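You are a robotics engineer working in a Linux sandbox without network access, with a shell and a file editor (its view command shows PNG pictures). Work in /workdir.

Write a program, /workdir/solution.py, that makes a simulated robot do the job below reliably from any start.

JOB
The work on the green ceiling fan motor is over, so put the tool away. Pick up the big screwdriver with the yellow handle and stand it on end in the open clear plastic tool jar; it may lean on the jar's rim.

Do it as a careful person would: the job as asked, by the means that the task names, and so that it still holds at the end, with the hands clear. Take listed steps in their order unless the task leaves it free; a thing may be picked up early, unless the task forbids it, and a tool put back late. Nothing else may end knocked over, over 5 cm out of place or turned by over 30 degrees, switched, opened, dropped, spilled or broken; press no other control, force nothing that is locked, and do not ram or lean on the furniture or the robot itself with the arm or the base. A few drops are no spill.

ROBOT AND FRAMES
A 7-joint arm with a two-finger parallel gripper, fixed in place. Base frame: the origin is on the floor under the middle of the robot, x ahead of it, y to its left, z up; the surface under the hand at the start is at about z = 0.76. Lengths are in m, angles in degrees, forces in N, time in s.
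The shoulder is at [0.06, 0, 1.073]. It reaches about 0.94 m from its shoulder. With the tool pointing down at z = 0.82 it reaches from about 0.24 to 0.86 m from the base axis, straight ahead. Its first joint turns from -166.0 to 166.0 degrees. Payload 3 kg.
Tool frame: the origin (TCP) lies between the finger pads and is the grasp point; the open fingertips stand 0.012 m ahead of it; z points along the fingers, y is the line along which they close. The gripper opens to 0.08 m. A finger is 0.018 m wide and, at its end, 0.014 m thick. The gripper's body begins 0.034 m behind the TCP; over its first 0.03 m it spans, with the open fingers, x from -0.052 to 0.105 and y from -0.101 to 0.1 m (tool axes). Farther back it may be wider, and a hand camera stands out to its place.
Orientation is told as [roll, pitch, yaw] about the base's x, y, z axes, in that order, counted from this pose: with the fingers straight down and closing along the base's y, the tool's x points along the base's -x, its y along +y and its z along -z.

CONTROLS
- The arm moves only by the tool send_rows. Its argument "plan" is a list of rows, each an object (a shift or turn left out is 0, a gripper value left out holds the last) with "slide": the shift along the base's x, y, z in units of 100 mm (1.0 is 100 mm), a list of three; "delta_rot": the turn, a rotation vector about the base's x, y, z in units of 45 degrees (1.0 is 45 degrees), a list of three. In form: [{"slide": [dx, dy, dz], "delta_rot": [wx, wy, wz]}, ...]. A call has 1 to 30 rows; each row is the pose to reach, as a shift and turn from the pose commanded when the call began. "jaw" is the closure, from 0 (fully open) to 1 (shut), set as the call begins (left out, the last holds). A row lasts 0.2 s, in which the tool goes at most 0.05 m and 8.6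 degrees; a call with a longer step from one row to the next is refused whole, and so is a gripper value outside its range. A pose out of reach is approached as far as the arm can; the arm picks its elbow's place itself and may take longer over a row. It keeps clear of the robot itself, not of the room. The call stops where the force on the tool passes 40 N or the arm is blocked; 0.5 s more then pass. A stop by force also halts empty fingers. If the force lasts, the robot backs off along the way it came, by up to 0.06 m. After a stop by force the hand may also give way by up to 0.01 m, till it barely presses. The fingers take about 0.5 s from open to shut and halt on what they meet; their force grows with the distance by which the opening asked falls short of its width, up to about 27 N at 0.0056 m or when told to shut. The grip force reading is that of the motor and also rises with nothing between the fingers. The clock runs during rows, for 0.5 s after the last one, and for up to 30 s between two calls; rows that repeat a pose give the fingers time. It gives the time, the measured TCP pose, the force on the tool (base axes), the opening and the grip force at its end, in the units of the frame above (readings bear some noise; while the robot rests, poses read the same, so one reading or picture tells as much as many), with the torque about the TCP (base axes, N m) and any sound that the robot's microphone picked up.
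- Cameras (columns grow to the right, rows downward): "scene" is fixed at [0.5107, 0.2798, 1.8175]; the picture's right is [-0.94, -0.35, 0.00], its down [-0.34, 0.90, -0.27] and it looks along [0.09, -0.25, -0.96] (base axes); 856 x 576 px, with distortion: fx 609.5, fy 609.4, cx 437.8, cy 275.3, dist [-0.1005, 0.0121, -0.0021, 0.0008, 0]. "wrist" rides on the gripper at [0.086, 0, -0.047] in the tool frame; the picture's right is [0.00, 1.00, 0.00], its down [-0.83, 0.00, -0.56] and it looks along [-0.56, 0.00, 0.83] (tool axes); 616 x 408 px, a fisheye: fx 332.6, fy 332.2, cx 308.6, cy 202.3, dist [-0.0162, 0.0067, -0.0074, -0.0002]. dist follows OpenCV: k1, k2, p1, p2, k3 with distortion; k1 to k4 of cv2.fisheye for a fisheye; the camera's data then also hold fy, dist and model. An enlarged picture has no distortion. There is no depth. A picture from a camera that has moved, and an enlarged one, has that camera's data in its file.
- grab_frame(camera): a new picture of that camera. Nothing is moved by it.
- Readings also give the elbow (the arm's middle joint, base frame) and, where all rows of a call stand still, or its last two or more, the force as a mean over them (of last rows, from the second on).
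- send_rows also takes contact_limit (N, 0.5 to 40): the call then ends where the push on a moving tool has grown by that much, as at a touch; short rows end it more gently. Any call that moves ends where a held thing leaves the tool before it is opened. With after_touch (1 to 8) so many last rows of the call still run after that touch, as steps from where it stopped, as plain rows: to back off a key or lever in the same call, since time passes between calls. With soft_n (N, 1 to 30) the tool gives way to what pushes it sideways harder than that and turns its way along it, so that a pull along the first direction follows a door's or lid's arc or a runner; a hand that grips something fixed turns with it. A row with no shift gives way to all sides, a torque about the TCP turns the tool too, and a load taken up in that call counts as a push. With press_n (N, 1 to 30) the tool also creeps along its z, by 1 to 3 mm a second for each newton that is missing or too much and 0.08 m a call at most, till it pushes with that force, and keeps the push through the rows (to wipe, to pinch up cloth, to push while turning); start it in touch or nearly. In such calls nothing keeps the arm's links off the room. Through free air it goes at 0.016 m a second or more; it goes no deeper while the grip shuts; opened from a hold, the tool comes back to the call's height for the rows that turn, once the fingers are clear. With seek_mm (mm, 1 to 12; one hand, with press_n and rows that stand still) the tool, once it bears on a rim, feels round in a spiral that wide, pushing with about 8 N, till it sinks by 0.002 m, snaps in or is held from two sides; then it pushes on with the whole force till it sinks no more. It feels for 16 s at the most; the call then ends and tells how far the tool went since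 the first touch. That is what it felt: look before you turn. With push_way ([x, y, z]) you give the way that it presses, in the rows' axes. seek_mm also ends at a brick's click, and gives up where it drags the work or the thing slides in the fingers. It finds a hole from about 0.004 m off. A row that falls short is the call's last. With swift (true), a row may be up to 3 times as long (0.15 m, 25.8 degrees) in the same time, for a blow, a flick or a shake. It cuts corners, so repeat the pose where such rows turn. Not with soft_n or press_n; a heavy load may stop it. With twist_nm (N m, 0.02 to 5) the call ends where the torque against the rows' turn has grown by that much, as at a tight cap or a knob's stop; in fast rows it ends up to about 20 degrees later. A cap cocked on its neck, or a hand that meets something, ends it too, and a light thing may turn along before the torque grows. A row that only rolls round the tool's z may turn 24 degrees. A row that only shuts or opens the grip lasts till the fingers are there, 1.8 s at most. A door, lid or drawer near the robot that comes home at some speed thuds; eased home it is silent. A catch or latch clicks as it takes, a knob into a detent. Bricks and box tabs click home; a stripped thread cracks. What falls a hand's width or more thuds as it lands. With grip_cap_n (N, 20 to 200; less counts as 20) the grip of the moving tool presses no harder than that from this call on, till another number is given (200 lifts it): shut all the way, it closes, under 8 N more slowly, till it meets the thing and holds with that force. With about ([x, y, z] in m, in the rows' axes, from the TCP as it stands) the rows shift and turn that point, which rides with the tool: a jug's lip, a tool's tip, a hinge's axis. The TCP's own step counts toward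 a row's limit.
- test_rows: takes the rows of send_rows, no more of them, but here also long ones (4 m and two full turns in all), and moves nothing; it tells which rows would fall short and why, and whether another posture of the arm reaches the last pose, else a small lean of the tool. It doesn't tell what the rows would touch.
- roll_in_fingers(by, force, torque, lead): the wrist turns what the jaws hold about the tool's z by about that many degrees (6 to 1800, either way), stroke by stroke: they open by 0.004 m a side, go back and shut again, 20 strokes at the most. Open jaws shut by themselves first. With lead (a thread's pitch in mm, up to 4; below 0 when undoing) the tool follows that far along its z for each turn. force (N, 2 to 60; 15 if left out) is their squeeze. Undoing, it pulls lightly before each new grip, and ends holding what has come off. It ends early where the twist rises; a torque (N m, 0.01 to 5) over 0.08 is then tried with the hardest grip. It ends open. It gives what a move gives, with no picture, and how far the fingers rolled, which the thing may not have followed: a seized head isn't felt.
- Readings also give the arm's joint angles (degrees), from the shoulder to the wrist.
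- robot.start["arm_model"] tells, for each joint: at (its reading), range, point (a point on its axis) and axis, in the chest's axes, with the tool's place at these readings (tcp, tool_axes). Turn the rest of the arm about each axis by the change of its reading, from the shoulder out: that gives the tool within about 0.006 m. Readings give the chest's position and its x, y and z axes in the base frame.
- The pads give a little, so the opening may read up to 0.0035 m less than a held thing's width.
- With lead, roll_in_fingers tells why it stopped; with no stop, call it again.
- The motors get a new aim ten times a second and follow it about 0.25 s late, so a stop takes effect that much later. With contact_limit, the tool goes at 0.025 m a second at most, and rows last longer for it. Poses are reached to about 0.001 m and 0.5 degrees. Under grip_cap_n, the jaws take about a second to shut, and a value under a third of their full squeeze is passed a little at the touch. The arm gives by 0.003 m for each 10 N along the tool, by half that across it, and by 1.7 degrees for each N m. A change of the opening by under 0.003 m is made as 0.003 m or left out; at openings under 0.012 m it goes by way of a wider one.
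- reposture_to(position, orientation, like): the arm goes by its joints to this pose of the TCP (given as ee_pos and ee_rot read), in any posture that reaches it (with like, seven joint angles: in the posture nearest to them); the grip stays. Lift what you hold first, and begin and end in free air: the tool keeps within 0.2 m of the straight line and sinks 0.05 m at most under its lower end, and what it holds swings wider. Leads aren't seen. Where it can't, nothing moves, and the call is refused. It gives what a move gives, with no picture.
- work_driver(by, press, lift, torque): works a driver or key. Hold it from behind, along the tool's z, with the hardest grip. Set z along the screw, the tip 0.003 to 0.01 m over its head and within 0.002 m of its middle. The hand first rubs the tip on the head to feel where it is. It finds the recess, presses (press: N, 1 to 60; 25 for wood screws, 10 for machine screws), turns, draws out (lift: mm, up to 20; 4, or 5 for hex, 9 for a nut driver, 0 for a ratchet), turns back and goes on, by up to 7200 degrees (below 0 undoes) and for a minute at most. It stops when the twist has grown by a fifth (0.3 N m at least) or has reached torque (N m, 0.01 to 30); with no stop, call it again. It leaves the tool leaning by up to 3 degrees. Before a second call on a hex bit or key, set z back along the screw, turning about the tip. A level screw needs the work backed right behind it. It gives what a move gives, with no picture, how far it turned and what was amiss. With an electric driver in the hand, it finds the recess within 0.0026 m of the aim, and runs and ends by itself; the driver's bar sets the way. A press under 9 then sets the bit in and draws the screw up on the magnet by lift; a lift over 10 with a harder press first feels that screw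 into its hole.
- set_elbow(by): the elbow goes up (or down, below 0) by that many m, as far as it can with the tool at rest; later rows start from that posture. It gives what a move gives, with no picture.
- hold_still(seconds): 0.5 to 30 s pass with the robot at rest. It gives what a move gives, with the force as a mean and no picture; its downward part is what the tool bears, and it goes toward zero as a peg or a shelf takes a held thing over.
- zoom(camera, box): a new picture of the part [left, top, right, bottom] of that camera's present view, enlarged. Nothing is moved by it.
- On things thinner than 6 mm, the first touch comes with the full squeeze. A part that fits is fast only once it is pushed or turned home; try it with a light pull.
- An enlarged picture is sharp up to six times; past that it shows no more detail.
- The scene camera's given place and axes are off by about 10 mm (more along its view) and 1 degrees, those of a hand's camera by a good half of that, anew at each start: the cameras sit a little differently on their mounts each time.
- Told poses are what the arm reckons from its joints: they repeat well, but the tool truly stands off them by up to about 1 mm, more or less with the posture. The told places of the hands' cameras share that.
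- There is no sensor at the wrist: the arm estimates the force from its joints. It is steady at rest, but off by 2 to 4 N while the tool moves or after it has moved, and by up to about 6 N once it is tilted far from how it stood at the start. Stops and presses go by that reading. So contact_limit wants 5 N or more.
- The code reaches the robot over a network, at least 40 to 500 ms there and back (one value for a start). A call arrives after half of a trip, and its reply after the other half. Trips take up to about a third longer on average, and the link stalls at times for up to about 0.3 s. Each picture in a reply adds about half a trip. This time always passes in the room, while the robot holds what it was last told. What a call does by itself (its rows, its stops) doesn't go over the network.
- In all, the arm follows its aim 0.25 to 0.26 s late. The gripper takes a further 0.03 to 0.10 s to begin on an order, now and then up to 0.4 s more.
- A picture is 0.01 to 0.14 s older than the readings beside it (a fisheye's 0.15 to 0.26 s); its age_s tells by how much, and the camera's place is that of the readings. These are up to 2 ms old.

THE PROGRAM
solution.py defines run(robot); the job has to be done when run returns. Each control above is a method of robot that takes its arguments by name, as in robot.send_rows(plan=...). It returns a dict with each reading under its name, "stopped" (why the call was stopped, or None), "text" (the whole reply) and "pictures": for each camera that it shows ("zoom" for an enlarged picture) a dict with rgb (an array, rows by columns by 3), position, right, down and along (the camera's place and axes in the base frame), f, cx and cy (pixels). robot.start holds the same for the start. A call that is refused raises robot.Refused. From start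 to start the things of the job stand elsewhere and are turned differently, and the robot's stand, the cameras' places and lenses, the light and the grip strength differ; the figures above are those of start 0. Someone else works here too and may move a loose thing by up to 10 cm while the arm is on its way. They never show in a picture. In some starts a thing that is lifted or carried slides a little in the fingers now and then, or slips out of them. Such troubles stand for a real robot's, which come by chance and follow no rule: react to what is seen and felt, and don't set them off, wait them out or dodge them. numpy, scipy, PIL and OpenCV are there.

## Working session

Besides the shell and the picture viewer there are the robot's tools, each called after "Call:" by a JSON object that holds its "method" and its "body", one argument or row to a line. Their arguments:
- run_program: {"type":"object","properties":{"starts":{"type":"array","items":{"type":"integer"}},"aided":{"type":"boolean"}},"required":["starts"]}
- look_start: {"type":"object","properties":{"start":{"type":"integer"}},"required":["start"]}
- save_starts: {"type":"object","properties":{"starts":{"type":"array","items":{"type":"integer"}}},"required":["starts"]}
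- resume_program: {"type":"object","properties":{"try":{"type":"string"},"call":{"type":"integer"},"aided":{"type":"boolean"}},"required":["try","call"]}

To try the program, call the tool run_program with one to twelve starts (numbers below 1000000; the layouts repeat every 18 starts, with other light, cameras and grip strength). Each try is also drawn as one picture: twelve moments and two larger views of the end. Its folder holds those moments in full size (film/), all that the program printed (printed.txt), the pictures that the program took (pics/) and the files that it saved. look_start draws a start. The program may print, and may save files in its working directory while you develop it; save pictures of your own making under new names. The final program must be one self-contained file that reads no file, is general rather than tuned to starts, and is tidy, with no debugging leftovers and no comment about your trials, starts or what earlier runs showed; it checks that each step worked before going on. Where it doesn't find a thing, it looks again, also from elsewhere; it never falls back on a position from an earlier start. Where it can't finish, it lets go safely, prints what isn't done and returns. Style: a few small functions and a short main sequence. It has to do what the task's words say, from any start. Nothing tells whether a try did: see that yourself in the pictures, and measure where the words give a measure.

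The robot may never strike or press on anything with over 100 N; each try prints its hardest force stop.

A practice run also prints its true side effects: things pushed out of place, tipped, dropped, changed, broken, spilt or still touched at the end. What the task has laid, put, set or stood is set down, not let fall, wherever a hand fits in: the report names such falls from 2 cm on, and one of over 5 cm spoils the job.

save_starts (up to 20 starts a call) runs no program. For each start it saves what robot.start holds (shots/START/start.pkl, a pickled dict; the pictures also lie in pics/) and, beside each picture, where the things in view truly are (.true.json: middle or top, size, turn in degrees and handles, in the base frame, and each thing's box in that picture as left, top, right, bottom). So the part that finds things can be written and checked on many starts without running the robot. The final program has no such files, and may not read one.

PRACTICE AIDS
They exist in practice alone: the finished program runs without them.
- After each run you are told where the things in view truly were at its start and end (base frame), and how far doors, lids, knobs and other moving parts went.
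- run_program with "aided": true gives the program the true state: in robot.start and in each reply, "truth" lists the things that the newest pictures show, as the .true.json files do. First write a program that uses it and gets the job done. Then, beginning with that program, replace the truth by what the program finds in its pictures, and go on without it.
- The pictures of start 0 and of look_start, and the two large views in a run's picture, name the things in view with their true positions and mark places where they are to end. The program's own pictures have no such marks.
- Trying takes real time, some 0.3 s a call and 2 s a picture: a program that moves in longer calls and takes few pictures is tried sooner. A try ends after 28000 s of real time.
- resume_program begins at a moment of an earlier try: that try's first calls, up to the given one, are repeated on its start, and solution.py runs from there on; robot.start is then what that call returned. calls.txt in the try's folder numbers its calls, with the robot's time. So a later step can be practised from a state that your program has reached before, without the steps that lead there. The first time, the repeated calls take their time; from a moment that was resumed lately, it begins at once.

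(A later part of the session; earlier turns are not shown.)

```bash
cd /workdir && sed -n 1,380p solution.py
```

```text
"""Stand the yellow screwdriver, tip down, in the clear plastic jar.

The hand turns the screwdriver on the open table, takes it near the butt and raises it about its
tip. It then lowers it into the jar until the tip rests on a free part of the jar's floor.
"""
from itertools import product

import cv2
import numpy as np
from scipy.optimize import least_squares, minimize
from scipy.spatial.transform import Rotation

UP = np.array([0.0, 0.0, 1.0])
SHOULDER = np.array([0.06, 0.0, 0.0])
LEVEL_TOOL = np.array([[0.0, 0, 1], [0, -1, 0], [1, 0, 0]])
ELBOW_UP = [30, -10, 0, 110, -30, 85, -70]
TABLE = 0.76
TRAVEL_HEIGHT = TABLE + 0.25
CARRY_GAP = 0.035

LENGTH = 0.245
HANDLE_RADIUS = 0.0124
SHAFT_RADIUS = 0.0035
# The handle's radius (second row) along its length, from the butt on (first row).
PROFILE = np.array([[0, 0.006, 0.011, 0.070, 0.078, 0.083, 0.090, 0.096, 0.100],
                    [0.0075, 0.0115, 0.0125, 0.0121, 0.0088, 0.0098, 0.0122, 0.0115, 0.007]])

JAR_FLOOR = TABLE + 0.004
RIM = TABLE + 0.18
RIM_RADIUS = 0.052
CLEARLY_SEEN = 0.42
CROWDED = 0.23  # Other tools lie about this far round the jar.

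# A grip is (distance from the butt, slant, roll of the hand). The slant is the angle by which the
# tip is turned from the tool's -x toward its z; at 180 the tip points to the camera's side.
STANDING_GRIP = (0.027, 16, 0)
HANDLE_GRIPS = list(product((0.068, 0.088, 0.04), (0, 180, 196, -20), (0, 10, -10)))
SHAFT_GRIPS = list(product((0.13, 0.17, 0.215), (180, 196), (0, 10, -10)))
ATTEMPTS = 30


class Setback(Exception):
    """A step did not work out."""


class Impasse(Setback):
    """A setback that trying again is unlikely to mend."""


def heading(degrees):
    return np.array([np.cos(np.radians(degrees)), np.sin(np.radians(degrees)), 0.0])


def bearing(point):
    return np.degrees(np.arctan2(point[1], point[0] - SHOULDER[0]))


def nearest_turn(angle, to):
    return to + (angle - to + 180) % 360 - 180


def at_height(point, z):
    return np.array([point[0], point[1], z])


def apart(one, other):
    return np.hypot(one[0] - other[0], one[1] - other[1])


# Arm. A pose is [x, y, z, azimuth, roll, dip]: the fingers point to the azimuth, dip below the
# level (90 is straight down), and the hand is rolled about the level line along that azimuth.

def tool_axes(pose):
    return Rotation.from_euler("ZXY", pose[3:], degrees=True).as_matrix() @ LEVEL_TOOL


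def shifted(pose, by):
    return np.r_[pose[:3] + by, pose[3:]]


class Arm:
    def __init__(self, robot):
        self.robot = robot
        self.reading = robot.start
        self.pose = self.measured()
        self.held = None

    def measured(self):
        turn = Rotation.from_euler("xyz", self.reading["ee_rot"], degrees=True).as_matrix()
        turn = turn @ np.diag([-1.0, 1, -1]) @ LEVEL_TOOL.T
        pose = np.r_[self.reading["ee_pos"], Rotation.from_matrix(turn).as_euler("ZXY", degrees=True)]
        pose[3] = nearest_turn(pose[3], 180 + bearing(pose) - self.reading["joint angles"][6])
        return pose

    def rows(self, poses):
        plan, last = [], np.zeros(3)
        for pose in poses:
            turn = Rotation.from_matrix(tool_axes(pose) @ tool_axes(self.pose).T).as_rotvec(degrees=True)
            if np.linalg.norm(turn - last) > 180:
                turn *= 1 - 360 / np.linalg.norm(turn)
            last = turn
            plan.append({"slide": (10 * (pose[:3] - self.pose[:3])).tolist(), "delta_rot": (turn / 45).tolist()})
        return plan

    def path(self, goals, step, turn):
        poses = [self.pose]
        for goal in goals:
            way = goal - poses[-1]
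            count = max(np.linalg.norm(way[:3]) / step, np.linalg.norm(way[3:]) / turn)
            poses += list(np.linspace(poses[-1], goal, int(count) + 2)[1:])
        return poses[1:]

    def reaches(self, *goals):
        return "fall short" not in self.robot.test_rows(plan=self.rows(self.path(goals, 0.2, 45)))["text"]

    def go(self, *goals, step=0.035, **guard):
        """Move straight from goal to goal; returns why the arm stopped early, or None."""
        poses = self.path(goals, step, 6.5)
        for first in range(0, len(poses), 24):
            part = poses[first:first + 24]
            self.reading = self.robot.send_rows(plan=self.rows(part + part[-1:]), **guard)
            now = self.measured()
            short = np.linalg.norm(now[:3] - part[-1][:3]) > 0.006 or np.abs(now - part[-1]).max() > 3
            if self.reading["stopped"] or short:
                self.pose = now
                return self.reading["stopped"] or "out of reach"
            self.pose = part[-1]
        return None

    def move(self, *goals, **options):
        why = self.go(*goals, **options)
        if why:
            raise Setback(f"a move was cut short ({why})")

    def rise(self):
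        if self.pose[2] < TRAVEL_HEIGHT - 0.01:
            self.move(shifted(self.pose, (TRAVEL_HEIGHT - self.pose[2]) * UP))

    def unwind(self):
        """Bring the elbow back up if the arm has wound round its shoulder. Needs free air all round."""
        if abs(self.reading["joint angles"][2]) > 45:
            self.reading = self.robot.reposture_to(position=self.reading["ee_pos"], orientation=self.reading["ee_rot"],
                                                   like=ELBOW_UP)
            self.pose = self.measured()

    def jaws(self, width):
        self.reading = self.robot.send_rows(plan=[{}], jaw=1 - width / 0.08)

    def holds(self):
        return 0.002 < self.reading["width"] < 0.03 and self.reading["grasp_force"] > 5


# Cameras

def axes(pic):
    return np.array([pic["right"], pic["down"], pic["along"]], float)


def project(pic, points):
    x, y, z = np.moveaxis((points - pic["position"]) @ axes(pic).T, -1, 0)
    k = pic.get("dist")
    if pic.get("model") == "fisheye":
        r = np.hypot(x, y) + 1e-12
        t = np.arctan2(r, z)
        scale = t * np.polyval([*k[::-1], 1], t * t) / r
        u, v = x * scale, y * scale
    else:
        u, v = x / np.maximum(z, 1e-6), y / np.maximum(z, 1e-6)
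        if k is not None:
            r2 = u * u + v * v
            radial = np.polyval([k[4], k[1], k[0], 1], np.minimum(r2, 2))
            u, v = (u * radial + 2 * k[2] * u * v + k[3] * (r2 + 2 * u * u),
                    v * radial + 2 * k[3] * u * v + k[2] * (r2 + 2 * v * v))
    return np.stack([pic["cx"] + pic["f"] * u, pic["cy"] + pic.get("fy", pic["f"]) * v], -1)


def rays(pic, pixels):
    pixels = np.ascontiguousarray(pixels, float).reshape(-1, 1, 2)
    lens = np.array([[pic["f"], 0, pic["cx"]], [0, pic.get("fy", pic["f"]), pic["cy"]], [0, 0, 1]])
    model = cv2.fisheye if pic.get("model") == "fisheye" else cv2
    flat = model.undistortPoints(pixels, lens, np.array(pic.get("dist", np.zeros(4)), float))[:, 0]
    way = np.c_[flat, np.ones(len(flat))] @ axes(pic)
    return way / np.linalg.norm(way, axis=1, keepdims=True)


def on_level(pic, pixels, z):
    way = rays(pic, pixels)
    return pic["position"] + way * (z - pic["position"][2]) / way[:, 2:]


def plan_view(pic, centre, half, step, z):
    """The picture redrawn as a map of the level z, and the place of each of the map's cells."""
    ticks = np.arange(-half, half + step / 2, step)
    x, y = np.meshgrid(centre[0] + ticks, centre[1] + ticks)
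    points = np.dstack([x, y, np.full_like(x, z)])
    return cv2.remap(pic["rgb"], np.float32(project(pic, points)), None, cv2.INTER_LINEAR), points


def log_grey(rgb):
    return np.log(rgb.mean(axis=2, dtype=np.float32) + 10)


def blur(image, sigma):
    return cv2.GaussianBlur(np.float32(image), (0, 0), sigma)


def disc(width):
    return cv2.getStructuringElement(cv2.MORPH_ELLIPSE, (int(width) | 1,) * 2)


def ground_matches(one, other, step=0.002, reach=14):
    """Pairs of pixels that show the same patch of the table in both pictures."""
    centre = on_level(one, [one["cx"], one["cy"] - 60], TABLE)[0]
    (a, points), (b, _) = (plan_view(pic, centre, 0.36, step, TABLE) for pic in (one, other))
    seen = a.any(axis=2) & b.any(axis=2)
    a, b = (blur(log_grey(rgb), 1) - blur(log_grey(rgb), 5) for rgb in (a, b))
    peak = lambda low, top, high: (low - high) / (2 * (low - 2 * top + high) - 1e-9)
    pairs = []
    for row in range(2 * reach, len(a) - 2 * reach, 16):
        for col in range(2 * reach, len(a) - 2 * reach, 16):
            patch, window = (np.s_[row - n:row + n + 1, col - n:col + n + 1] for n in (reach, 2 * reach))
            if seen[patch].all():
                match = cv2.matchTemplate(b[window], a[patch], cv2.TM_CCOEFF_NORMED)
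                _, best, _, (x, y) = cv2.minMaxLoc(match)
                if best > 0.55 and 0 < x < 2 * reach and 0 < y < 2 * reach:
                    shift = [x - reach + peak(*match[y, x - 1:x + 2]), y - reach + peak(*match[y - 1:y + 2, x]), 0]
                    place = points[row, col]
                    pairs.append([project(one, place), project(other, place + step * np.array(shift))])
    return np.array(pairs)


class Eye:
    """The cameras. The hand camera's seat is corrected so that its views of the table agree."""

    def __init__(self, robot):
        self.robot = robot
        self.seat = np.zeros(6)
        self.views = [robot.start["pictures"]["wrist"]]
        self.matches = []
        self.between_fingers = project(self.views[0], np.array(robot.start["ee_pos"]))

    @staticmethod
    def reseated(pic, seat):
        right, down, along = Rotation.from_rotvec(seat[3:]).as_matrix() @ axes(pic)
        return {**pic, "position": pic["position"] + seat[:3] @ axes(pic), "right": right, "down": down, "along": along}

    def disagreement(self, seat):
        gaps = [project(self.reseated(other, seat), on_level(self.reseated(one, seat), pairs[:, 0], TABLE))
                - pairs[:, 1] for one, other, pairs in self.matches]
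        return np.concatenate([np.arcsinh(gap.ravel() / 0.5) for gap in gaps] + [seat / np.repeat([0.001, 0.003], 3)])

    def learn(self, pic):
        for view in self.views:
            pairs = ground_matches(self.reseated(pic, self.seat), self.reseated(view, self.seat))
            if len(pairs) >= 15:
                self.matches.append((pic, view, pairs))
        self.views.append(pic)
        self.seat = least_squares(self.disagreement, self.seat, x_scale=0.005).x

    def look(self, learn=False):
        pic = self.robot.grab_frame(camera="wrist")["pictures"]["wrist"]
        if learn and len(self.views) < 6:
            self.learn(pic)
        return self.reseated(pic, self.seat)

    def close_up(self, pixel, half):
        pixel = np.clip(pixel, half, np.array(self.views[0]["rgb"].shape[1::-1]) - half)
        box = [int(v) for v in (*(pixel - half), *(pixel + half))]
        return self.reseated(self.robot.zoom(camera="wrist", box=box)["pictures"]["zoom"], self.seat)

    def overview(self):
        return self.robot.grab_frame(camera="scene")["pictures"]["scene"]


# Finding the screwdriver

def yellow(rgb):
    hsv = cv2.cvtColor(cv2.GaussianBlur(rgb, (0, 0), 0.6), cv2.COLOR_RGB2HSV)
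    return cv2.morphologyEx(cv2.inRange(hsv, (12, 110, 40), (33, 255, 255)), cv2.MORPH_CLOSE, np.ones((3, 3), np.uint8))


def yellow_outlines(pic):
    mask = yellow(pic["rgb"])
    outlines = [c[:, 0] for c in cv2.findContours(mask, cv2.RETR_EXTERNAL, cv2.CHAIN_APPROX_NONE)[0]]
    inner = [c[((c > 1) & (c < np.array(mask.shape[::-1]) - 2)).all(axis=1)] for c in outlines]
    return [c[::1 + len(c) // 150].copy() for c in inner if len(c) > 40]


def outline_misfit(pic, sight, butt, axis):
    """By how many mm each line of sight passes outside a handle at this place."""
    offset = pic["position"] - butt
    slant = sight @ axis
    depth = (slant * (offset @ axis) - sight @ offset) / np.maximum(1 - slant ** 2, 1e-3)
    nearest = np.clip(offset @ axis + depth * slant, 0, PROFILE[0, -1])
    depth = nearest * slant - sight @ offset
    points = offset + (depth[:, None] + np.linspace(-0.04, 0.04, 81))[..., None] * sight[:, None]
    along = points @ axis
    across = np.linalg.norm(points - along[..., None] * axis, axis=2)
    beyond = np.maximum(-along, along - PROFILE[0, -1])
    return 1000 * np.maximum(across - np.interp(along, *PROFILE), beyond).min(axis=1)


def shaft_contrast(pic, butt, yaw):
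    """How clearly a thin bar runs on from the handle."""
    along, across = np.meshgrid(np.linspace(0.11, 0.21, 50), [-0.008, 0, 0.008])
    grey, best = log_grey(pic["rgb"]), 0
    for way in yaw + np.linspace(-3, 3, 13):
        points = butt + along[..., None] * heading(way) + across[..., None] * heading(way + 90) - 0.002 * UP
        left, middle, right = cv2.remap(grey, np.float32(project(pic, points)), None, cv2.INTER_LINEAR)
        best = max(best, np.median(middle - np.maximum(left, right)), np.median(np.minimum(left, right) - middle))
    return best


def lying_screwdriver(pic):
    """The butt's place and the heading from butt to tip, or None."""
    z, found = TABLE + HANDLE_RADIUS, []
    for outline in yellow_outlines(pic):
        sight = rays(pic, outline)
        if sight[:, 2].max() > -0.25:
            continue
        middle, sides, angle = cv2.minAreaRect(np.float32(1000 * on_level(pic, outline, z)[:, :2]))
        if not (80 < max(sides) < 140 and 15 < min(sides) < 45):
            continue
        misfit = lambda v: outline_misfit(pic, sight, at_height(v, z), heading(v[2])) - np.clip(v[3], -2, 2)
        ways = []
        for yaw in angle + 90 * (sides[1] > sides[0]) + np.array([0, 180]):
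            guess = [*(np.array(middle) / 1000 - 0.05 * heading(yaw)[:2]), yaw, 0.1]
            fit = least_squares(misfit, guess, loss="soft_l1", f_scale=0.7, x_scale="jac", max_nfev=40)
            error, butt = np.abs(fit.fun).mean(), at_height(fit.x, z)
            ways.append((error - 2 * shaft_contrast(pic, butt, fit.x[2]), error, butt, fit.x[2]))
        (doubt, error, butt, yaw), reverse = sorted(ways, key=lambda way: way[0])
        if doubt < min(1.6, reverse[0] - 0.2) and error < 2.5:
            found.append((doubt, butt, yaw))
    return min(found, key=lambda f: f[0])[1:] if found else None


def held_axis(slant):
    return np.array([-np.cos(np.radians(slant)), 0, np.sin(np.radians(slant))])


def handle_evidence(rgb):
    """From 1 where a pixel is as warm as the handle to -1 where it is grey; glints count little."""
    warmth = blur(np.log((rgb[..., 0] + 20.0) / (rgb[..., 2] + 20.0)), 1.5)
    evidence = np.clip((warmth - np.median(warmth[warmth <= max(0.3, warmth.min())]) - 0.18) / 0.1, -1, 1)
    return np.float32(evidence * np.where(rgb.min(axis=2) > 235, 0.2, 1))


def held_handle(pic, pose, last_slant):
    """How the handle sits in the fingers: the butt's place in the tool frame and the slant, or None.

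    Seen end on, the outline says little of the slant; the last known one then prevails.
    """
    evidence, turn = handle_evidence(pic["rgb"]), tool_axes(pose)
    rings = np.array([[along, *(r * heading(a)[:2])] for along, r in PROFILE.T for a in range(0, 360, 10)])

    def cover(v):
        points = v[:3] / 1000 + rings @ [held_axis(v[3]), [0, 1, 0], held_axis(v[3] + 90)]
        hull = cv2.convexHull(np.int32(16 * project(pic, pose[:3] + points @ turn.T).clip(-2000, 2000)))
        return cv2.fillConvexPoly(np.zeros_like(evidence), hull, 1, shift=4)

    def cost(v):
        return -np.vdot(cover(v), evidence) / (1 + ((v[3] - last_slant) / 60) ** 2)

    def fit(slant):
        guess = np.r_[-1000 * STANDING_GRIP[0] * held_axis(slant) + [0, 0, 3], slant]
        return minimize(cost, guess, method="Nelder-Mead",
                        options={"initial_simplex": guess + 3 * np.eye(5, 4), "xatol": 0.05, "fatol": 5})

    best = min(map(fit, (10, 17, 24, 38)), key=lambda f: f.fun)
    fits = -best.fun > 0.75 * cover(best.x).sum() and abs(best.x[1]) < 8
    return (best.x[:3] / 1000, best.x[3]) if fits else None


# Finding the jar

def ring_kernel(r, radius):
    ring, inside, outside = (np.exp(-((r - k * radius) / 0.002) ** 2) for k in (1, 0.7, 1.25))
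    return ring / ring.sum() - 0.5 * inside / inside.sum() - 0.5 * outside / outside.sum()
```

```bash
cd /workdir && sed -n 380,750p solution.py
```

```text
def find_mouth(pic, centre, half, step):
    """The best place for the jar's bright, colourless neck ring, and how well it shows there."""
    ridges = 0
    for z in (RIM - 0.014, RIM - 0.007, RIM):
        rgb, points = plan_view(pic, centre, half + 0.07, step, z)
        bright = cv2.morphologyEx(blur(log_grey(rgb), 0.8), cv2.MORPH_TOPHAT, disc(0.026 / step))
        ridges = ridges + np.minimum(bright / 0.5, 1) / 3
    r = np.hypot(*np.mgrid[-0.07:0.0701:step, -0.07:0.0701:step])
    score = np.max([cv2.filter2D(ridges, -1, ring_kernel(r, RIM_RADIUS + d)) for d in (-0.002, 0, 0.002)], axis=0)
    coloured = np.ptp(rgb, axis=2) > 0.3 * rgb.max(axis=2)
    score -= 0.5 * cv2.filter2D(np.float32(coloured), -1, (r < 0.06) / (r < 0.06).sum())
    score[np.abs(points - at_height(centre, RIM)).max(axis=2) > half] = -1
    best = np.unravel_index(score.argmax(), score.shape)
    return points[best], score[best]


def free_spot(pic, jar, step=0.0005):
    """The emptiest place on the jar's floor, from the jar's middle."""
    rgb, points = plan_view(pic, jar, 0.07, step, JAR_FLOOR + 0.004)
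    offsets = points - at_height(jar, JAR_FLOOR + 0.004)
    radius = np.linalg.norm(offsets, axis=2)
    floor = radius < RIM_RADIUS - 0.002
    shades = blur(np.log(rgb + 10.0), 1)
    edges = np.linalg.norm(np.gradient(shades, axis=(0, 1)), axis=0).max(axis=2)
    tint = shades - shades.mean(axis=2, keepdims=True)
    odd = np.linalg.norm(tint - np.median(tint[floor], axis=0), axis=2)
    marks = np.clip(np.maximum(edges / np.median(edges[floor]) / 2, odd / 0.04) - 1, 0, 1) * floor
    things = cv2.morphologyEx(np.minimum(2 * blur(marks, 1.5), 1), cv2.MORPH_CLOSE, disc(0.01 / step))
    clutter = np.where(radius < 0.038, blur(things, 0.007 / step), np.inf)
    return offsets[np.unravel_index(clutter.argmin(), clutter.shape)]


def stands_in_jar(pic, jar, step=0.001):
    """Whether the handle shows over the rim, as wide as it must look at that height."""
    rgb, _ = plan_view(pic, jar, 0.085, step, RIM + 0.03)
    radius = step * cv2.distanceTransform(np.pad(yellow(rgb), 1), cv2.DIST_L2, 5).max()
    return radius > 0.85 * HANDLE_RADIUS


# Poses

def open_place(jar):
    """The open part of the table before the jar, where the hand and the screwdriver turn freely."""
    return SHOULDER + 0.57 * heading(bearing(jar) + 27)


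def approach(jar):
    """The azimuth that faces the jar from its left, the side on which the wrist lets the hand lie level."""
    return 360 + bearing(jar) - 64


def facing(jar, distance, z, dip):
    return np.r_[at_height(jar, z) - distance * heading(approach(jar)), approach(jar), 0, dip]


def lookout(jar, dip):
    return np.r_[at_height(open_place(jar), TABLE + 0.42) - 0.06 * heading(bearing(jar)), approach(jar), 0, dip]


def lies_handy(butt, yaw, jar):
    """Whether the screwdriver lies on the open place with its butt toward the jar's side."""
    askew = nearest_turn(yaw + 180 - approach(jar), 0)
    return apart(butt + LENGTH / 2 * heading(yaw), open_place(jar)) < 0.05 and abs(askew) < 20


def grip_pose(butt, yaw, grip):
    from_butt, slant, roll = grip
    dip = (slant + 90) % 180
    point = butt + from_butt * heading(yaw) + (0.001 + 0.00013 * abs(dip - 90) + 0.0005 * abs(roll)) * UP
    return np.r_[point, nearest_turn(yaw + 180 * (slant < 90), bearing(point) + 225), roll, dip]


def above(pose):
    return np.r_[at_height(pose, TRAVEL_HEIGHT), pose[3:5], min(pose[5], 88)]


def clear_of_jar(pose, jar):
    """Whether the body of the hand, pointing down, passes beside the jar with its lower and its upper part."""
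    middles = pose[:3] + np.array([[0.025, 0, -0.04], [0.015, 0, -0.17]]) @ tool_axes(pose).T
    ahead, aside = (abs((jar - middles) @ heading(pose[3] + a)) for a in (0, 90))
    return np.hypot(np.maximum(ahead - 0.095, 0), np.maximum(aside - 0.1, 0)).min() > RIM_RADIUS + 0.016


def ends(held, turn):
    """The butt and the tip, from the TCP in the base's axes, with the hand turned so."""
    butt, slant = held
    return np.array([butt, butt + LENGTH * held_axis(slant)]) @ tool_axes(np.r_[0, 0, 0, turn]).T


def passes_jar(held, pose, jar):
    points = pose[:3] + np.linspace(*ends(held, pose[3:]), 12)
    return clear_of_jar(pose, jar) and min(apart(point, jar) for point in points) > RIM_RADIUS + 0.025


def hovering_pose(held, place, turn, gap):
    """The pose that holds the screwdriver's middle over a place, a gap above the table."""
    butt, tip = ends(held, turn)
    return np.r_[at_height(place - (butt + tip) / 2, TABLE + gap - min(butt[2] - HANDLE_RADIUS, tip[2])), turn]


def standing_pose(held, jar, tip, over):
    """The pose that puts the tip at a point, with the screwdriver leaning to pass through another."""
    azimuth = approach(jar)
    back = (over - tip) / np.linalg.norm(over - tip)
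    roll = -np.degrees(np.arctan2(back @ heading(azimuth + 90), back[2]))
    turn = [azimuth, roll, held[1] + np.degrees(np.arcsin(back @ heading(azimuth)))]
    return np.r_[tip - ends(held, turn)[1], turn]


# Looking

def look_around(arm):
    """Yields where the arm stands, then at each of several places high over the table."""
    yield
    for way in (bearing(arm.pose), 30, 0, 55, -30):
        arm.move(np.r_[SHOULDER + 0.48 * heading(way) + (TABLE + 0.5) * UP, 300 + way, 0, 60])
        yield


def spot_jar(arm, eye):
    for _ in look_around(arm):
        for look in (eye.overview, eye.look):
            jar, score = find_mouth(look(), SHOULDER + 0.7 * heading(0), 0.5, step=0.002)
            if score > 0.38:
                return jar
    raise Impasse("the jar was not found")


def see_jar(pic, jar):
    jar, score = find_mouth(pic, jar, 0.13, step=0.001)
    if score < 0.3:
        raise Setback("the jar is not where it was seen")
    return jar


def face_jar(arm, eye):
    """Bring the camera before the jar; returns its mouth's middle and whether the screwdriver is in it."""
    jar = spot_jar(arm, eye)
    arm.move(lookout(jar, 60), facing(jar, 0.2, RIM + 0.18, 40))
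    pic = eye.look(learn=True)
    jar = see_jar(pic, jar)
    return jar, stands_in_jar(pic, jar)


def look_into_jar(arm, eye, jar):
    """Returns the mouth's middle as seen from straight above, and a free spot on the floor."""
    arm.move(facing(jar, 0.09, RIM + 0.1, 40))
    arm.move(facing(jar, 0.045, RIM + 0.1, 40), contact_limit=8)
    pic = eye.look(learn=True)
    seen = see_jar(pic, jar)
    if apart(seen, jar) > 0.025:
        raise Setback("the jar has been moved")
    spot = free_spot(eye.close_up(project(pic, at_height(seen, JAR_FLOOR)), 70), seen)
    arm.move(facing(seen, 0.2, RIM + 0.16, 40), lookout(seen, 85))
    return seen, spot


def check_jar(pic, expected):
    """The jar may be hidden, but it must not show clearly at another place."""
    seen, score = find_mouth(pic, expected, 0.13, step=0.001)
    if score > CLEARLY_SEEN and apart(seen, expected) > 0.015:
        raise Setback("the jar has been moved")


def find_screwdriver(arm, eye):
    for _ in look_around(arm):
        lying = lying_screwdriver(eye.look()) or lying_screwdriver(eye.overview())
        if lying:
            return lying
    raise Impasse("the screwdriver was not found")


# Handling the screwdriver

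def choose_grip(arm, lying, jar, tried):
    """The standing grip if the screwdriver lies handy, else an untried one away from the things by the jar."""
    tries = lambda grip: sum(apart(grip_pose(*lying, grip), place) < 0.012 for place in tried)
    crowding = lambda grip: max(CROWDED - apart(grip_pose(*lying, grip), jar), 0)
    shifting = [grip for grip in HANDLE_GRIPS + SHAFT_GRIPS if tries(grip) < 2]
    shifting.sort(key=lambda grip: (tries(grip), round(crowding(grip), 2), abs(grip[2])))
    for grip in [STANDING_GRIP] if lies_handy(*lying, jar) else shifting:
        pose = grip_pose(*lying, grip)
        within_wrist_range = 55 < pose[3] - bearing(pose) < 378
        if within_wrist_range and clear_of_jar(pose, jar) and arm.reaches(above(pose), pose):
            return grip
    raise Impasse("the screwdriver is out of reach")


def home_in(arm, eye, aim, grip, jar):
    """Go toward a grip pose in two stages, correcting it from new pictures; None if they disagree."""
    guard = {"contact_limit": 12} if apart(aim, open_place(jar)) > 0.15 else {}
    for high, slack in ((True, 0.025), (False, 0.01)):
        arm.move(above(aim) if high else shifted(aim, 0.08 * UP), **guard)
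        lying = lying_screwdriver(eye.look(learn=high))
        if not lying:
            return None
        before, aim = aim, grip_pose(*lying, grip)
        if apart(aim, before) > slack or abs(aim[3] - before[3]) > 8:
            return None
    return aim


def grasp(arm, aim, grip):
    """Lower the fingers beside the screwdriver, as far as they go, and shut them; whether they have it alone."""
    from_butt, slant, _ = grip
    width = 2 * (HANDLE_RADIUS if from_butt < PROFILE[0, -1] else SHAFT_RADIUS)
    arm.jaws(width + 0.02)
    arm.move(shifted(aim, 0.05 * UP))
    if arm.go(aim, step=0.005, contact_limit=8):
        arm.move(shifted(arm.pose, 0.001 * UP))
    if arm.pose[2] > aim[2] + 0.013:
        return False
    arm.jaws(0)
    below = (TABLE + HANDLE_RADIUS - arm.pose[2]) * UP @ tool_axes(arm.pose)
    arm.held = below - from_butt * held_axis(slant), slant
    if arm.holds() and -0.006 < arm.reading["width"] - width < 0.002:
        return True
    arm.jaws(max(width, arm.reading["width"]) + 0.01)
    return False


def check_hold(arm, eye):
    """Measure how the screwdriver sits in the fingers now; it must still be fit for standing up."""
    held = arm.holds() and held_handle(eye.close_up(eye.between_fingers, 80), arm.measured(), arm.held[1])
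    if not held:
        raise Setback("the handle is not between the fingers")
    arm.held = butt, slant = held
    if not (0.011 < -butt @ held_axis(slant) < 0.038 and 7 < slant < 32):
        raise Setback("the screwdriver has slid in the fingers")
    return held


def carry(arm, jar, azimuth):
    """Take the screwdriver to the open place and turn it there, keeping it low."""
    start, goal = arm.pose[3:], np.array([azimuth, 0, arm.pose[5]])
    butt, tip = ends(arm.held, goal)
    place = open_place(jar) - LENGTH / 2 * heading(approach(jar)) + (butt - tip) / 2
    hover = lambda turn, gap=CARRY_GAP: hovering_pose(arm.held, place, turn, gap)
    start = start + [np.clip(azimuth - start[0], -25, 25), 0, 0]
    free = all(passes_jar(arm.held, pose, jar) for pose in np.linspace(arm.pose, hover(start), 12)[1:])
    z = max(arm.pose[2], hover(arm.pose[3:], CARRY_GAP if free else RIM + 0.025 - TABLE)[2])
    across = [np.r_[pose[:2], z, pose[3:]] for pose in (arm.pose, hover(start))]
    count = int(np.linalg.norm(goal - start) / 24) + 2
    arm.move(*across, *map(hover, np.linspace(start, goal, count)), step=0.025)


def swing(arm, azimuth, dip, gap):
    """Raise or lower the screwdriver about its tip, so that it never hangs by one end over a drop."""
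    start, goal = arm.pose[3:], np.array([azimuth, 0, dip])
    pivot = arm.pose[:3] + ends(arm.held, start)[1]
    turns = np.linspace(start, goal, int(np.linalg.norm(goal - start) / 6) + 2)
    places = [pivot + np.subtract(*ends(arm.held, turn)) / 2 for turn in turns]
    arm.move(*(hovering_pose(arm.held, place, turn, gap) for place, turn in zip(places, turns)))


def set_down(arm):
    """Lower the screwdriver until it touches, ease the fingertips off the table, and let go."""
    arm.go(np.r_[at_height(arm.pose, TABLE + HANDLE_RADIUS), arm.pose[3:]], contact_limit=6)
    arm.go(shifted(arm.pose, 0.0015 * UP))
    arm.jaws(0.05)


def lay_handy(arm, jar):
    """Lay the screwdriver on the open place, turned for the standing grip."""
    slant = arm.held[1]
    azimuth = approach(jar) - 180 * (slant > 90)
    carry(arm, jar, azimuth)
    swing(arm, azimuth, min((slant + 90) % 180, 110), CARRY_GAP)
    set_down(arm)


def pick_up(arm, eye, jar, tried):
    """End with the standing grip; the places at which it reaches for the screwdriver are added to tried."""
    for _ in range(8):
        lying = find_screwdriver(arm, eye)
        grip = choose_grip(arm, lying, jar, tried)
        tried.append(grip_pose(*lying, grip))
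        aim = home_in(arm, eye, tried[-1], grip, jar)
        if aim is not None and grasp(arm, aim, grip):
            if grip == STANDING_GRIP:
                check_hold(arm, eye)
                return
            lay_handy(arm, jar)
            tried.clear()
        arm.rise()
        arm.jaws(0.08)
    raise Setback("there is no fit grip on the screwdriver")


def hold_over_jar(arm, jar, spot):
    """Bring the tip over the mouth; on the way the screwdriver leans away from the other tools."""
    back = at_height(open_place(jar) - jar, 0) / apart(open_place(jar), jar)
    poses = []
    for distance, z, lean in ((0.3, TABLE + CARRY_GAP, 0.27), (0.08, RIM + 0.025, 0.27), (0, RIM + 0.025, 0)):
        tip = at_height(jar + 0.3 * spot + distance * back, z)
        poses.append(standing_pose(arm.held, jar, tip, tip + UP - lean * heading(approach(jar))))
    arm.move(*poses, step=0.025)


def stand_in_jar(arm, eye, jar, spot):
    """Lower the tip onto the spot, lean the handle toward the far side of the rim, and let go."""
    floor = at_height(jar + spot, JAR_FLOOR)
    for tip, over in ((jar + 0.5 * spot - 0.07 * UP, jar + 0.15 * UP), (floor + 0.03 * UP, jar - 0.2 * spot)):
        arm.move(standing_pose(check_hold(arm, eye), jar, tip, over), contact_limit=7)
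    check_jar(eye.look(), jar)
    rest = standing_pose(check_hold(arm, eye), jar, floor, jar - 0.4 * spot)
    arm.move(shifted(rest, 0.013 * UP), contact_limit=7)
    arm.go(shifted(rest, -0.01 * UP), step=0.001, contact_limit=5)
    for width in (0.03, 0.042, 0.056, 0.08):
        arm.jaws(width)


# The job

def put_away(arm, eye, jar, tried):
    """One attempt at the whole job."""
    jar, spot = look_into_jar(arm, eye, jar)
    in_overview, score = find_mouth(eye.overview(), jar, 0.13, step=0.001)
    pick_up(arm, eye, jar, tried)
    swing(arm, approach(jar), arm.held[1] + 15, gap=0.003)
    check_hold(arm, eye)
    if score > CLEARLY_SEEN:
        check_jar(eye.overview(), in_overview)
    hold_over_jar(arm, jar, spot)
    stand_in_jar(arm, eye, jar, spot)


def free_hand(arm, jar):
    """Bring the hand back into the open, empty; a screwdriver still in it is laid on the table."""
    if arm.holds() and arm.pose[2] > TABLE + 0.03:
        lay_handy(arm, jar)
    elif arm.pose[5] < 60 and apart(arm.pose, jar) < 0.12:
        arm.move(shifted(arm.pose, 0.02 * UP - 0.08 * heading(arm.pose[3])), step=0.01)
    elif arm.pose[2] < TABLE + 0.1:
        arm.jaws(0.05)
    arm.rise()
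    arm.jaws(0.08)
    arm.move(lookout(jar, 60))
    arm.unwind()


def run(robot):
    arm, eye = Arm(robot), Eye(robot)
    jar, tried, placed, impasses = None, [], False, 0
    for attempt in range(ATTEMPTS + 1):
        try:
            if jar is not None:
                free_hand(arm, jar)
            jar, in_jar = face_jar(arm, eye)
            if in_jar:
                print("The screwdriver stands in the jar." if placed else
                      "Not surely done: the screwdriver fell into the jar and may hang on its rim.")
                return
            placed = False
            if attempt < ATTEMPTS:
                put_away(arm, eye, jar, tried)
                placed = True
        except (Setback, robot.Refused) as why:
            print("Setback:", why)
            impasses += isinstance(why, Impasse)
            if impasses == 3:
                break
    if arm.holds():
        set_down(arm)
        arm.go(shifted(arm.pose, 0.15 * UP))
    print("Not done: the screwdriver does not stand in the jar.")
```

View /workdir/runs/035_start201/film.png

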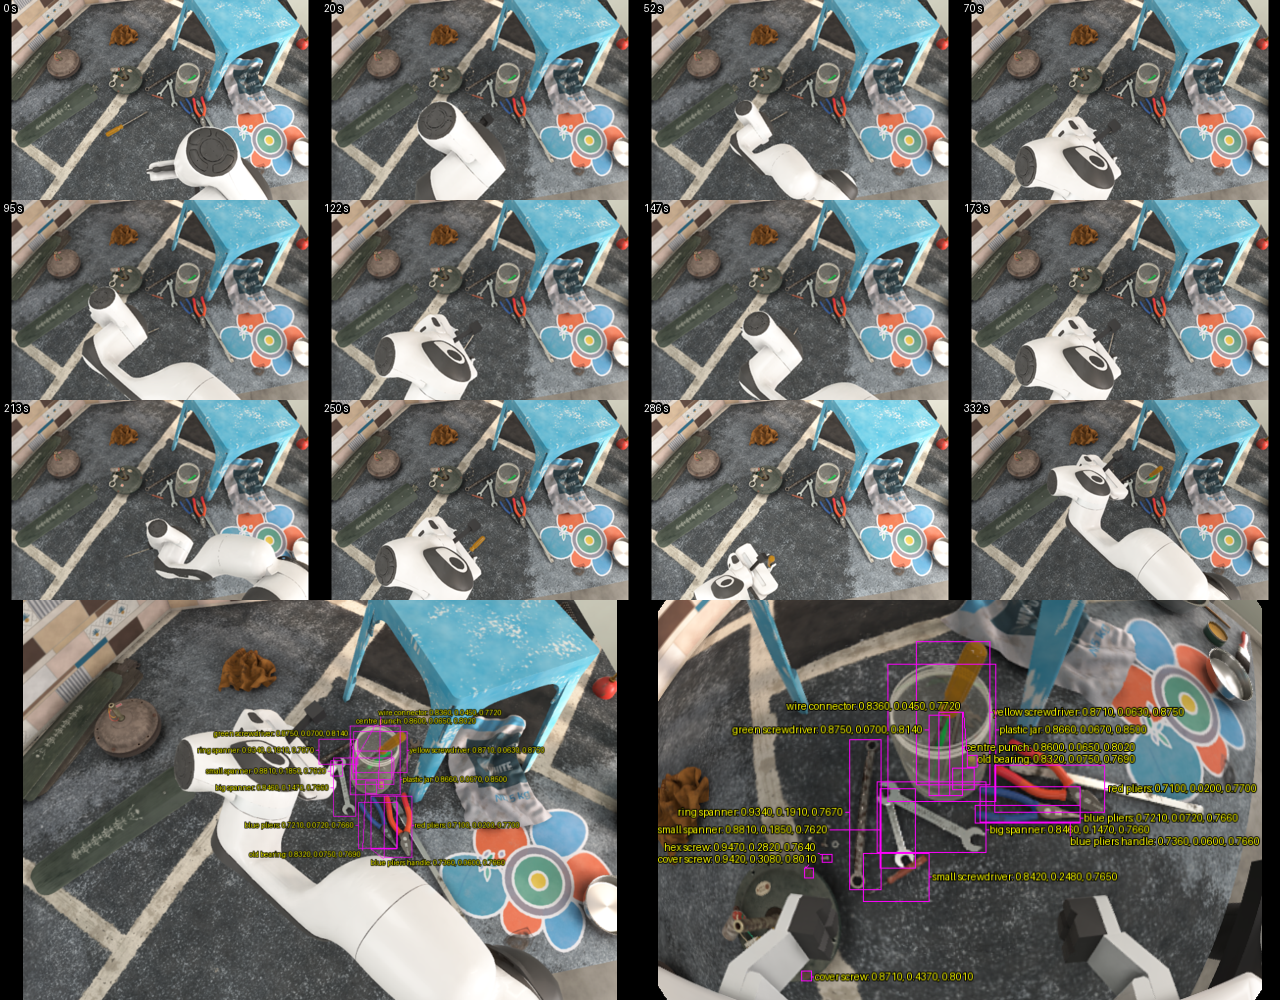

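```bash
cd /workdir && for d in runs/035_start2*; do echo "== $d"; cat $d/printed.txt; done
```

```text
== runs/035_start200
Setback: a move was cut short (stopped in row 7: the held thing left the tool; the commanded pose is now the measured one)
Setback: a move was cut short (stopped in row 7: the held thing left the tool; the commanded pose is now the measured one)
Setback: a move was cut short (stopped in row 7: the held thing left the tool; the commanded pose is now the measured one)
The screwdriver stands in the jar.
== runs/035_start201
Setback: a move was cut short (stopped in row 7: the held thing left the tool; the commanded pose is now the measured one)
Setback: a move was cut short (stopped in row 10: the held thing left the tool; the commanded pose is now the measured one)
Setback: a move was cut short (stopped in row 7: the held thing left the tool; the commanded pose is now the measured one)
Setback: a move was cut short (stopped in row 10: the held thing left the tool; the commanded pose is now the measured one)
The screwdriver stands in the jar.
== runs/035_start202
Setback: a move was cut short (stopped in row 18: the held thing left the tool; the commanded pose is now the measured one)
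The screwdriver stands in the jar.
== runs/035_start203
Setback: a move was cut short (stopped in row 5: the held thing left the tool; the commanded pose is now the measured one)
The screwdriver stands in the jar.
== runs/035_start204
The screwdriver stands in the jar.
== runs/035_start205
Setback: a move was cut short (stopped in row 8: the held thing left the tool; the commanded pose is now the measured one)
The screwdriver stands in the jar.
== runs/035_start206
The screwdriver stands in the jar.
== runs/035_start207
Setback: a move was cut short (stopped in row 23: the held thing left the tool; the commanded pose is now the measured one)
Setback: a move was cut short (stopped in row 8: the held thing left the tool; the commanded pose is now the measured one)
The screwdriver stands in the jar.
== runs/035_start208
The screwdriver stands in the jar.
== runs/035_start209
The screwdriver stands in the jar.
== runs/035_start210
Setback: a move was cut short (stopped in row 22: the held thing left the tool; the commanded pose is now the measured one)
Setback: a move was cut short (stopped in row 14: the held thing left the tool; the commanded pose is now the measured one)
The screwdriver stands in the jar.
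== runs/035_start211
The screwdriver stands in the jar.
```

Call:
{"method": "run_program", "body": {
  "starts": [212,213,214,215,216,217]
}}

```text
start 212: the program ran to its end; ended at 94 s after 61 calls; force stops 0; side effects: none; picture: runs/036_start212/film.png
truly, at the start (base frame, m): yellow screwdriver middle [0.66, 0.393, 0.772], turned 124.0 degrees; plastic jar middle [0.865, 0.067, 0.85], turned -90.0 degrees
truly, at the end (base frame, m): yellow screwdriver middle [0.874, 0.063, 0.874], turned 79.0 degrees; plastic jar middle [0.866, 0.067, 0.85], turned -90.0 degrees; small screwdriver middle [0.842, 0.248, 0.765], turned 64.0 degrees; cover screw middle [0.942, 0.308, 0.801], turned -90.0 degrees; green screwdriver middle [0.875, 0.069, 0.814], turned 103.0 degrees; brown wire middle [0.935, 0.416, 0.828]; cover screw middle [0.871, 0.437, 0.801], turned -90.0 degrees; big spanner middle [0.846, 0.147, 0.766], turned -177.0 degrees; yellow wire middle [0.943, 0.417, 0.828]; small spanner middle [0.881, 0.185, 0.762], turned 138.0 degrees; centre punch middle [0.86, 0.065, 0.802], turned 104.0 degrees; blue pliers middle [0.721, 0.072, 0.766], turned -159.0 degrees; ring spanner middle [0.934, 0.191, 0.767], turned -62.0 degrees; blue pliers handle middle [0.736, 0.06, 0.766], turned to 0.0 degrees (shut 0.0, open 32.0); old bearing middle [0.832, 0.075, 0.769], turned -90.0 degrees; green motor shaft middle [0.943, 0.392, 0.794], turned to -0.0 degrees (shut 0.0, open 360.0)
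truly, parts that move: blue pliers handle turns from 0 (shut) to 32 (open) degrees: 0 at the start, 0 to 0 on the way, 0 at the end; green motor shaft turns from 0 (shut) to 360 (open) degrees: -0 at the start, -0 to -0 on the way, -0 at the end; red pliers handle turns from 0 (shut) to 32 (open) degrees: -0 at the start, -0 to -0 on the way, -0 at the end
The screwdriver stands in the jar.

start 213: the program ran to its end; ended at 101 s after 63 calls; force stops 0; side effects: none; picture: runs/036_start213/film.png
truly, at the start (base frame, m): yellow screwdriver middle [0.552, 0.399, 0.772], turned -53.0 degrees; plastic jar middle [0.815, 0.067, 0.85], turned -90.0 degrees; pry bar middle [0.558, -0.037, 0.767], turned -162.0 degrees
truly, at the end (base frame, m): yellow screwdriver middle [0.82, 0.063, 0.875], turned 71.0 degrees; plastic jar middle [0.816, 0.067, 0.85], turned -90.0 degrees; small screwdriver middle [0.792, 0.248, 0.765], turned 64.0 degrees; green screwdriver middle [0.825, 0.069, 0.814], turned 103.0 degrees; cover screw middle [0.892, 0.308, 0.801], turned -90.0 degrees; big spanner middle [0.796, 0.147, 0.766], turned -177.0 degrees; centre punch middle [0.81, 0.065, 0.802], turned 104.0 degrees; brown wire middle [0.885, 0.416, 0.828]; small spanner middle [0.831, 0.185, 0.762], turned 138.0 degrees; yellow wire middle [0.893, 0.417, 0.828]; blue pliers middle [0.671, 0.072, 0.766], turned -159.0 degrees; ring spanner middle [0.884, 0.191, 0.767], turned -62.0 degrees; old bearing middle [0.782, 0.075, 0.769], turned -90.0 degrees; blue pliers handle middle [0.686, 0.06, 0.766], turned to 0.0 degrees (shut 0.0, open 32.0); green motor shaft middle [0.893, 0.392, 0.794], turned to -0.0 degrees (shut 0.0, open 360.0); hex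 screw middle [0.897, 0.282, 0.764], turned 145.0 degrees
truly, parts that move: blue pliers handle turns from 0 (shut) to 32 (open) degrees: 0 at the start, 0 to 0 on the way, 0 at the end; green motor shaft turns from 0 (shut) to 360 (open) degrees: -0 at the start, -0 to -0 on the way, -0 at the end; red pliers handle turns from 0 (shut) to 32 (open) degrees: -0 at the start, -0 to -0 on the way, -0 at the end
The screwdriver stands in the jar.

start 214: the program ran to its end; ended at 105 s after 61 calls; force stops 0; side effects: none; picture: runs/036_start214/film.png
truly, at the start (base frame, m): yellow screwdriver middle [0.53, 0.334, 0.772], turned 180.0 degrees; plastic jar middle [0.815, 0.017, 0.85], turned -90.0 degrees
truly, at the end (base frame, m): yellow screwdriver middle [0.821, 0.012, 0.875], turned 70.0 degrees; plastic jar middle [0.816, 0.017, 0.85], turned -90.0 degrees; cover screw middle [0.892, 0.258, 0.801], turned -90.0 degrees; small screwdriver middle [0.792, 0.198, 0.765], turned 64.0 degrees; green screwdriver middle [0.825, 0.019, 0.814], turned 103.0 degrees; brown wire middle [0.885, 0.366, 0.828]; yellow wire middle [0.893, 0.367, 0.828]; big spanner middle [0.796, 0.097, 0.766], turned -177.0 degrees; cover screw middle [0.821, 0.387, 0.801], turned -90.0 degrees; small spanner middle [0.831, 0.135, 0.762], turned 138.0 degrees; centre punch middle [0.81, 0.015, 0.802], turned 104.0 degrees; ring spanner middle [0.884, 0.141, 0.767], turned -62.0 degrees; green motor shaft middle [0.893, 0.342, 0.794], turned to -0.0 degrees (shut 0.0, open 360.0); green fan motor middle [0.893, 0.342, 0.79], turned -90.0 degrees; hex screw middle [0.897, 0.232, 0.764], turned 145.0 degrees; terminal block middle [0.882, 0.41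, 0.821], turned 154.0 degrees
truly, parts that move: blue pliers handle turns from 0 (shut) to 32 (open) degrees: 0 at the start, 0 to 0 on the way, 0 at the end; green motor shaft turns from 0 (shut) to 360 (open) degrees: -0 at the start, -0 to -0 on the way, -0 at the end; red pliers handle turns from 0 (shut) to 32 (open) degrees: -0 at the start, -0 to -0 on the way, -0 at the end
The screwdriver stands in the jar.

start 215: the program ran to its end; ended at 92 s after 61 calls; force stops 0; side effects: none; picture: runs/036_start215/film.png
truly, at the start (base frame, m): yellow screwdriver middle [0.561, 0.427, 0.772], turned 157.0 degrees; plastic jar middle [0.865, 0.067, 0.85], turned -90.0 degrees
truly, at the end (base frame, m): yellow screwdriver middle [0.871, 0.062, 0.875], turned 72.0 degrees; plastic jar middle [0.866, 0.067, 0.85], turned -90.0 degrees; green screwdriver middle [0.875, 0.069, 0.814], turned 103.0 degrees; small screwdriver middle [0.842, 0.248, 0.765], turned 64.0 degrees; centre punch middle [0.86, 0.065, 0.802], turned 104.0 degrees; big spanner middle [0.846, 0.147, 0.766], turned -177.0 degrees; cover screw middle [0.942, 0.308, 0.801], turned -90.0 degrees; small spanner middle [0.881, 0.185, 0.762], turned 138.0 degrees; blue pliers middle [0.721, 0.072, 0.766], turned -159.0 degrees; old bearing middle [0.832, 0.075, 0.769], turned -90.0 degrees; blue pliers handle middle [0.736, 0.06, 0.766], turned to 0.0 degrees (shut 0.0, open 32.0); cover screw middle [0.871, 0.437, 0.801], turned -90.0 degrees; ring spanner middle [0.934, 0.191, 0.767], turned -62.0 degrees; wire connector middle [0.835, 0.045, 0.772], turned -90.0 degrees; red pliers middle [0.71, 0.02, 0.77], turned -179.0 degrees; hex screw middle [0.947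, 0.282, 0.764], turned 145.0 degrees
truly, parts that move: blue pliers handle turns from 0 (shut) to 32 (open) degrees: 0 at the start, 0 to 0 on the way, 0 at the end; green motor shaft turns from 0 (shut) to 360 (open) degrees: -0 at the start, -0 to -0 on the way, -0 at the end; red pliers handle turns from 0 (shut) to 32 (open) degrees: -0 at the start, -0 to -0 on the way, -0 at the end
The screwdriver stands in the jar.

start 216: the program ran to its end; ended at 101 s after 62 calls; force stops 0; side effects: none; picture: runs/036_start216/film.png
truly, at the start (base frame, m): yellow screwdriver middle [0.596, 0.271, 0.772], turned -40.0 degrees; plastic jar middle [0.815, -0.033, 0.85], turned -90.0 degrees; pry bar middle [0.558, -0.138, 0.767], turned -162.0 degrees; red pliers handle middle [0.668, -0.103, 0.773], turned to -0.0 degrees (shut 0.0, open 32.0); red pliers middle [0.66, -0.08, 0.77], turned -179.0 degrees; blue stool middle [0.946, -0.247, 0.985], turned -75.0 degrees
truly, at the end (base frame, m): yellow screwdriver middle [0.818, -0.036, 0.875], turned 68.0 degrees; plastic jar middle [0.815, -0.033, 0.85], turned -90.0 degrees; cover screw middle [0.892, 0.208, 0.801], turned -90.0 degrees; brown wire middle [0.885, 0.316, 0.828]; small screwdriver middle [0.792, 0.148, 0.765], turned 64.0 degrees; yellow wire middle [0.893, 0.317, 0.828]; cover screw middle [0.821, 0.337, 0.801], turned -90.0 degrees; green screwdriver middle [0.825, -0.031, 0.814], turned 103.0 degrees; small spanner middle [0.831, 0.085, 0.762], turned 138.0 degrees; big spanner middle [0.796, 0.047, 0.766], turned -177.0 degrees; green wire middle [0.929, 0.325, 0.831]; green motor shaft middle [0.893, 0.292, 0.794], turned to -0.0 degrees (shut 0.0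, open 360.0); centre punch middle [0.81, -0.035, 0.802], turned 104.0 degrees; green fan motor middle [0.893, 0.292, 0.79], turned -90.0 degrees; terminal block middle [0.882, 0.36, 0.821], turned 154.0 degrees; ring spanner middle [0.884, 0.091, 0.767], turned -62.0 degrees
truly, parts that move: red pliers handle turns from 0 (shut) to 32 (open) degrees: -0 at the start, -0 to -0 on the way, -0 at the end; green motor shaft turns from 0 (shut) to 360 (open) degrees: -0 at the start, -0 to -0 on the way, -0 at the end; blue pliers handle turns from 0 (shut) to 32 (open) degrees: 0 at the start, 0 to 0 on the way, 0 at the end
The screwdriver stands in the jar.

start 217: the program ran to its end; ended at 189 s after 129 calls; force stops 0; side effects: none; picture: runs/036_start217/film.png
truly, at the start (base frame, m): yellow screwdriver middle [0.508, 0.385, 0.772], turned -160.0 degrees; plastic jar middle [0.815, 0.067, 0.85], turned -90.0 degrees
truly, at the end (base frame, m): yellow screwdriver middle [0.819, 0.063, 0.874], turned 66.0 degrees; plastic jar middle [0.816, 0.067, 0.85], turned -90.0 degrees; small screwdriver middle [0.792, 0.248, 0.765], turned 64.0 degrees; green screwdriver middle [0.825, 0.069, 0.814], turned 103.0 degrees; cover screw middle [0.892, 0.308, 0.801], turned -90.0 degrees; big spanner middle [0.796, 0.147, 0.766], turned -177.0 degrees; centre punch middle [0.81, 0.065, 0.802], turned 104.0 degrees; small spanner middle [0.831, 0.185, 0.762], turned 138.0 degrees; yellow wire middle [0.893, 0.417, 0.828]; blue pliers middle [0.671, 0.072, 0.766], turned -159.0 degrees; old bearing middle [0.782, 0.075, 0.769], turned -90.0 degrees; blue pliers handle middle [0.686, 0.06, 0.766], turned to 0.0 degrees (shut 0.0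, open 32.0); ring spanner middle [0.884, 0.191, 0.767], turned -62.0 degrees; green motor shaft middle [0.893, 0.392, 0.794], turned to -0.0 degrees (shut 0.0, open 360.0); hex screw middle [0.897, 0.282, 0.764], turned 145.0 degrees; green fan motor middle [0.893, 0.392, 0.79], turned -90.0 degrees
truly, parts that move: blue pliers handle turns from 0 (shut) to 32 (open) degrees: 0 at the start, 0 to 0 on the way, 0 at the end; green motor shaft turns from 0 (shut) to 360 (open) degrees: -0 at the start, -0 to -0 on the way, -0 at the end; red pliers handle turns from 0 (shut) to 32 (open) degrees: -0 at the start, -0 to -0 on the way, -0 at the end
Setback: a move was cut short (stopped in row 7: the held thing left the tool; the commanded pose is now the measured one)
Setback: a move was cut short (stopped in row 14: the held thing left the tool; the commanded pose is now the measured one)
The screwdriver stands in the jar.
```

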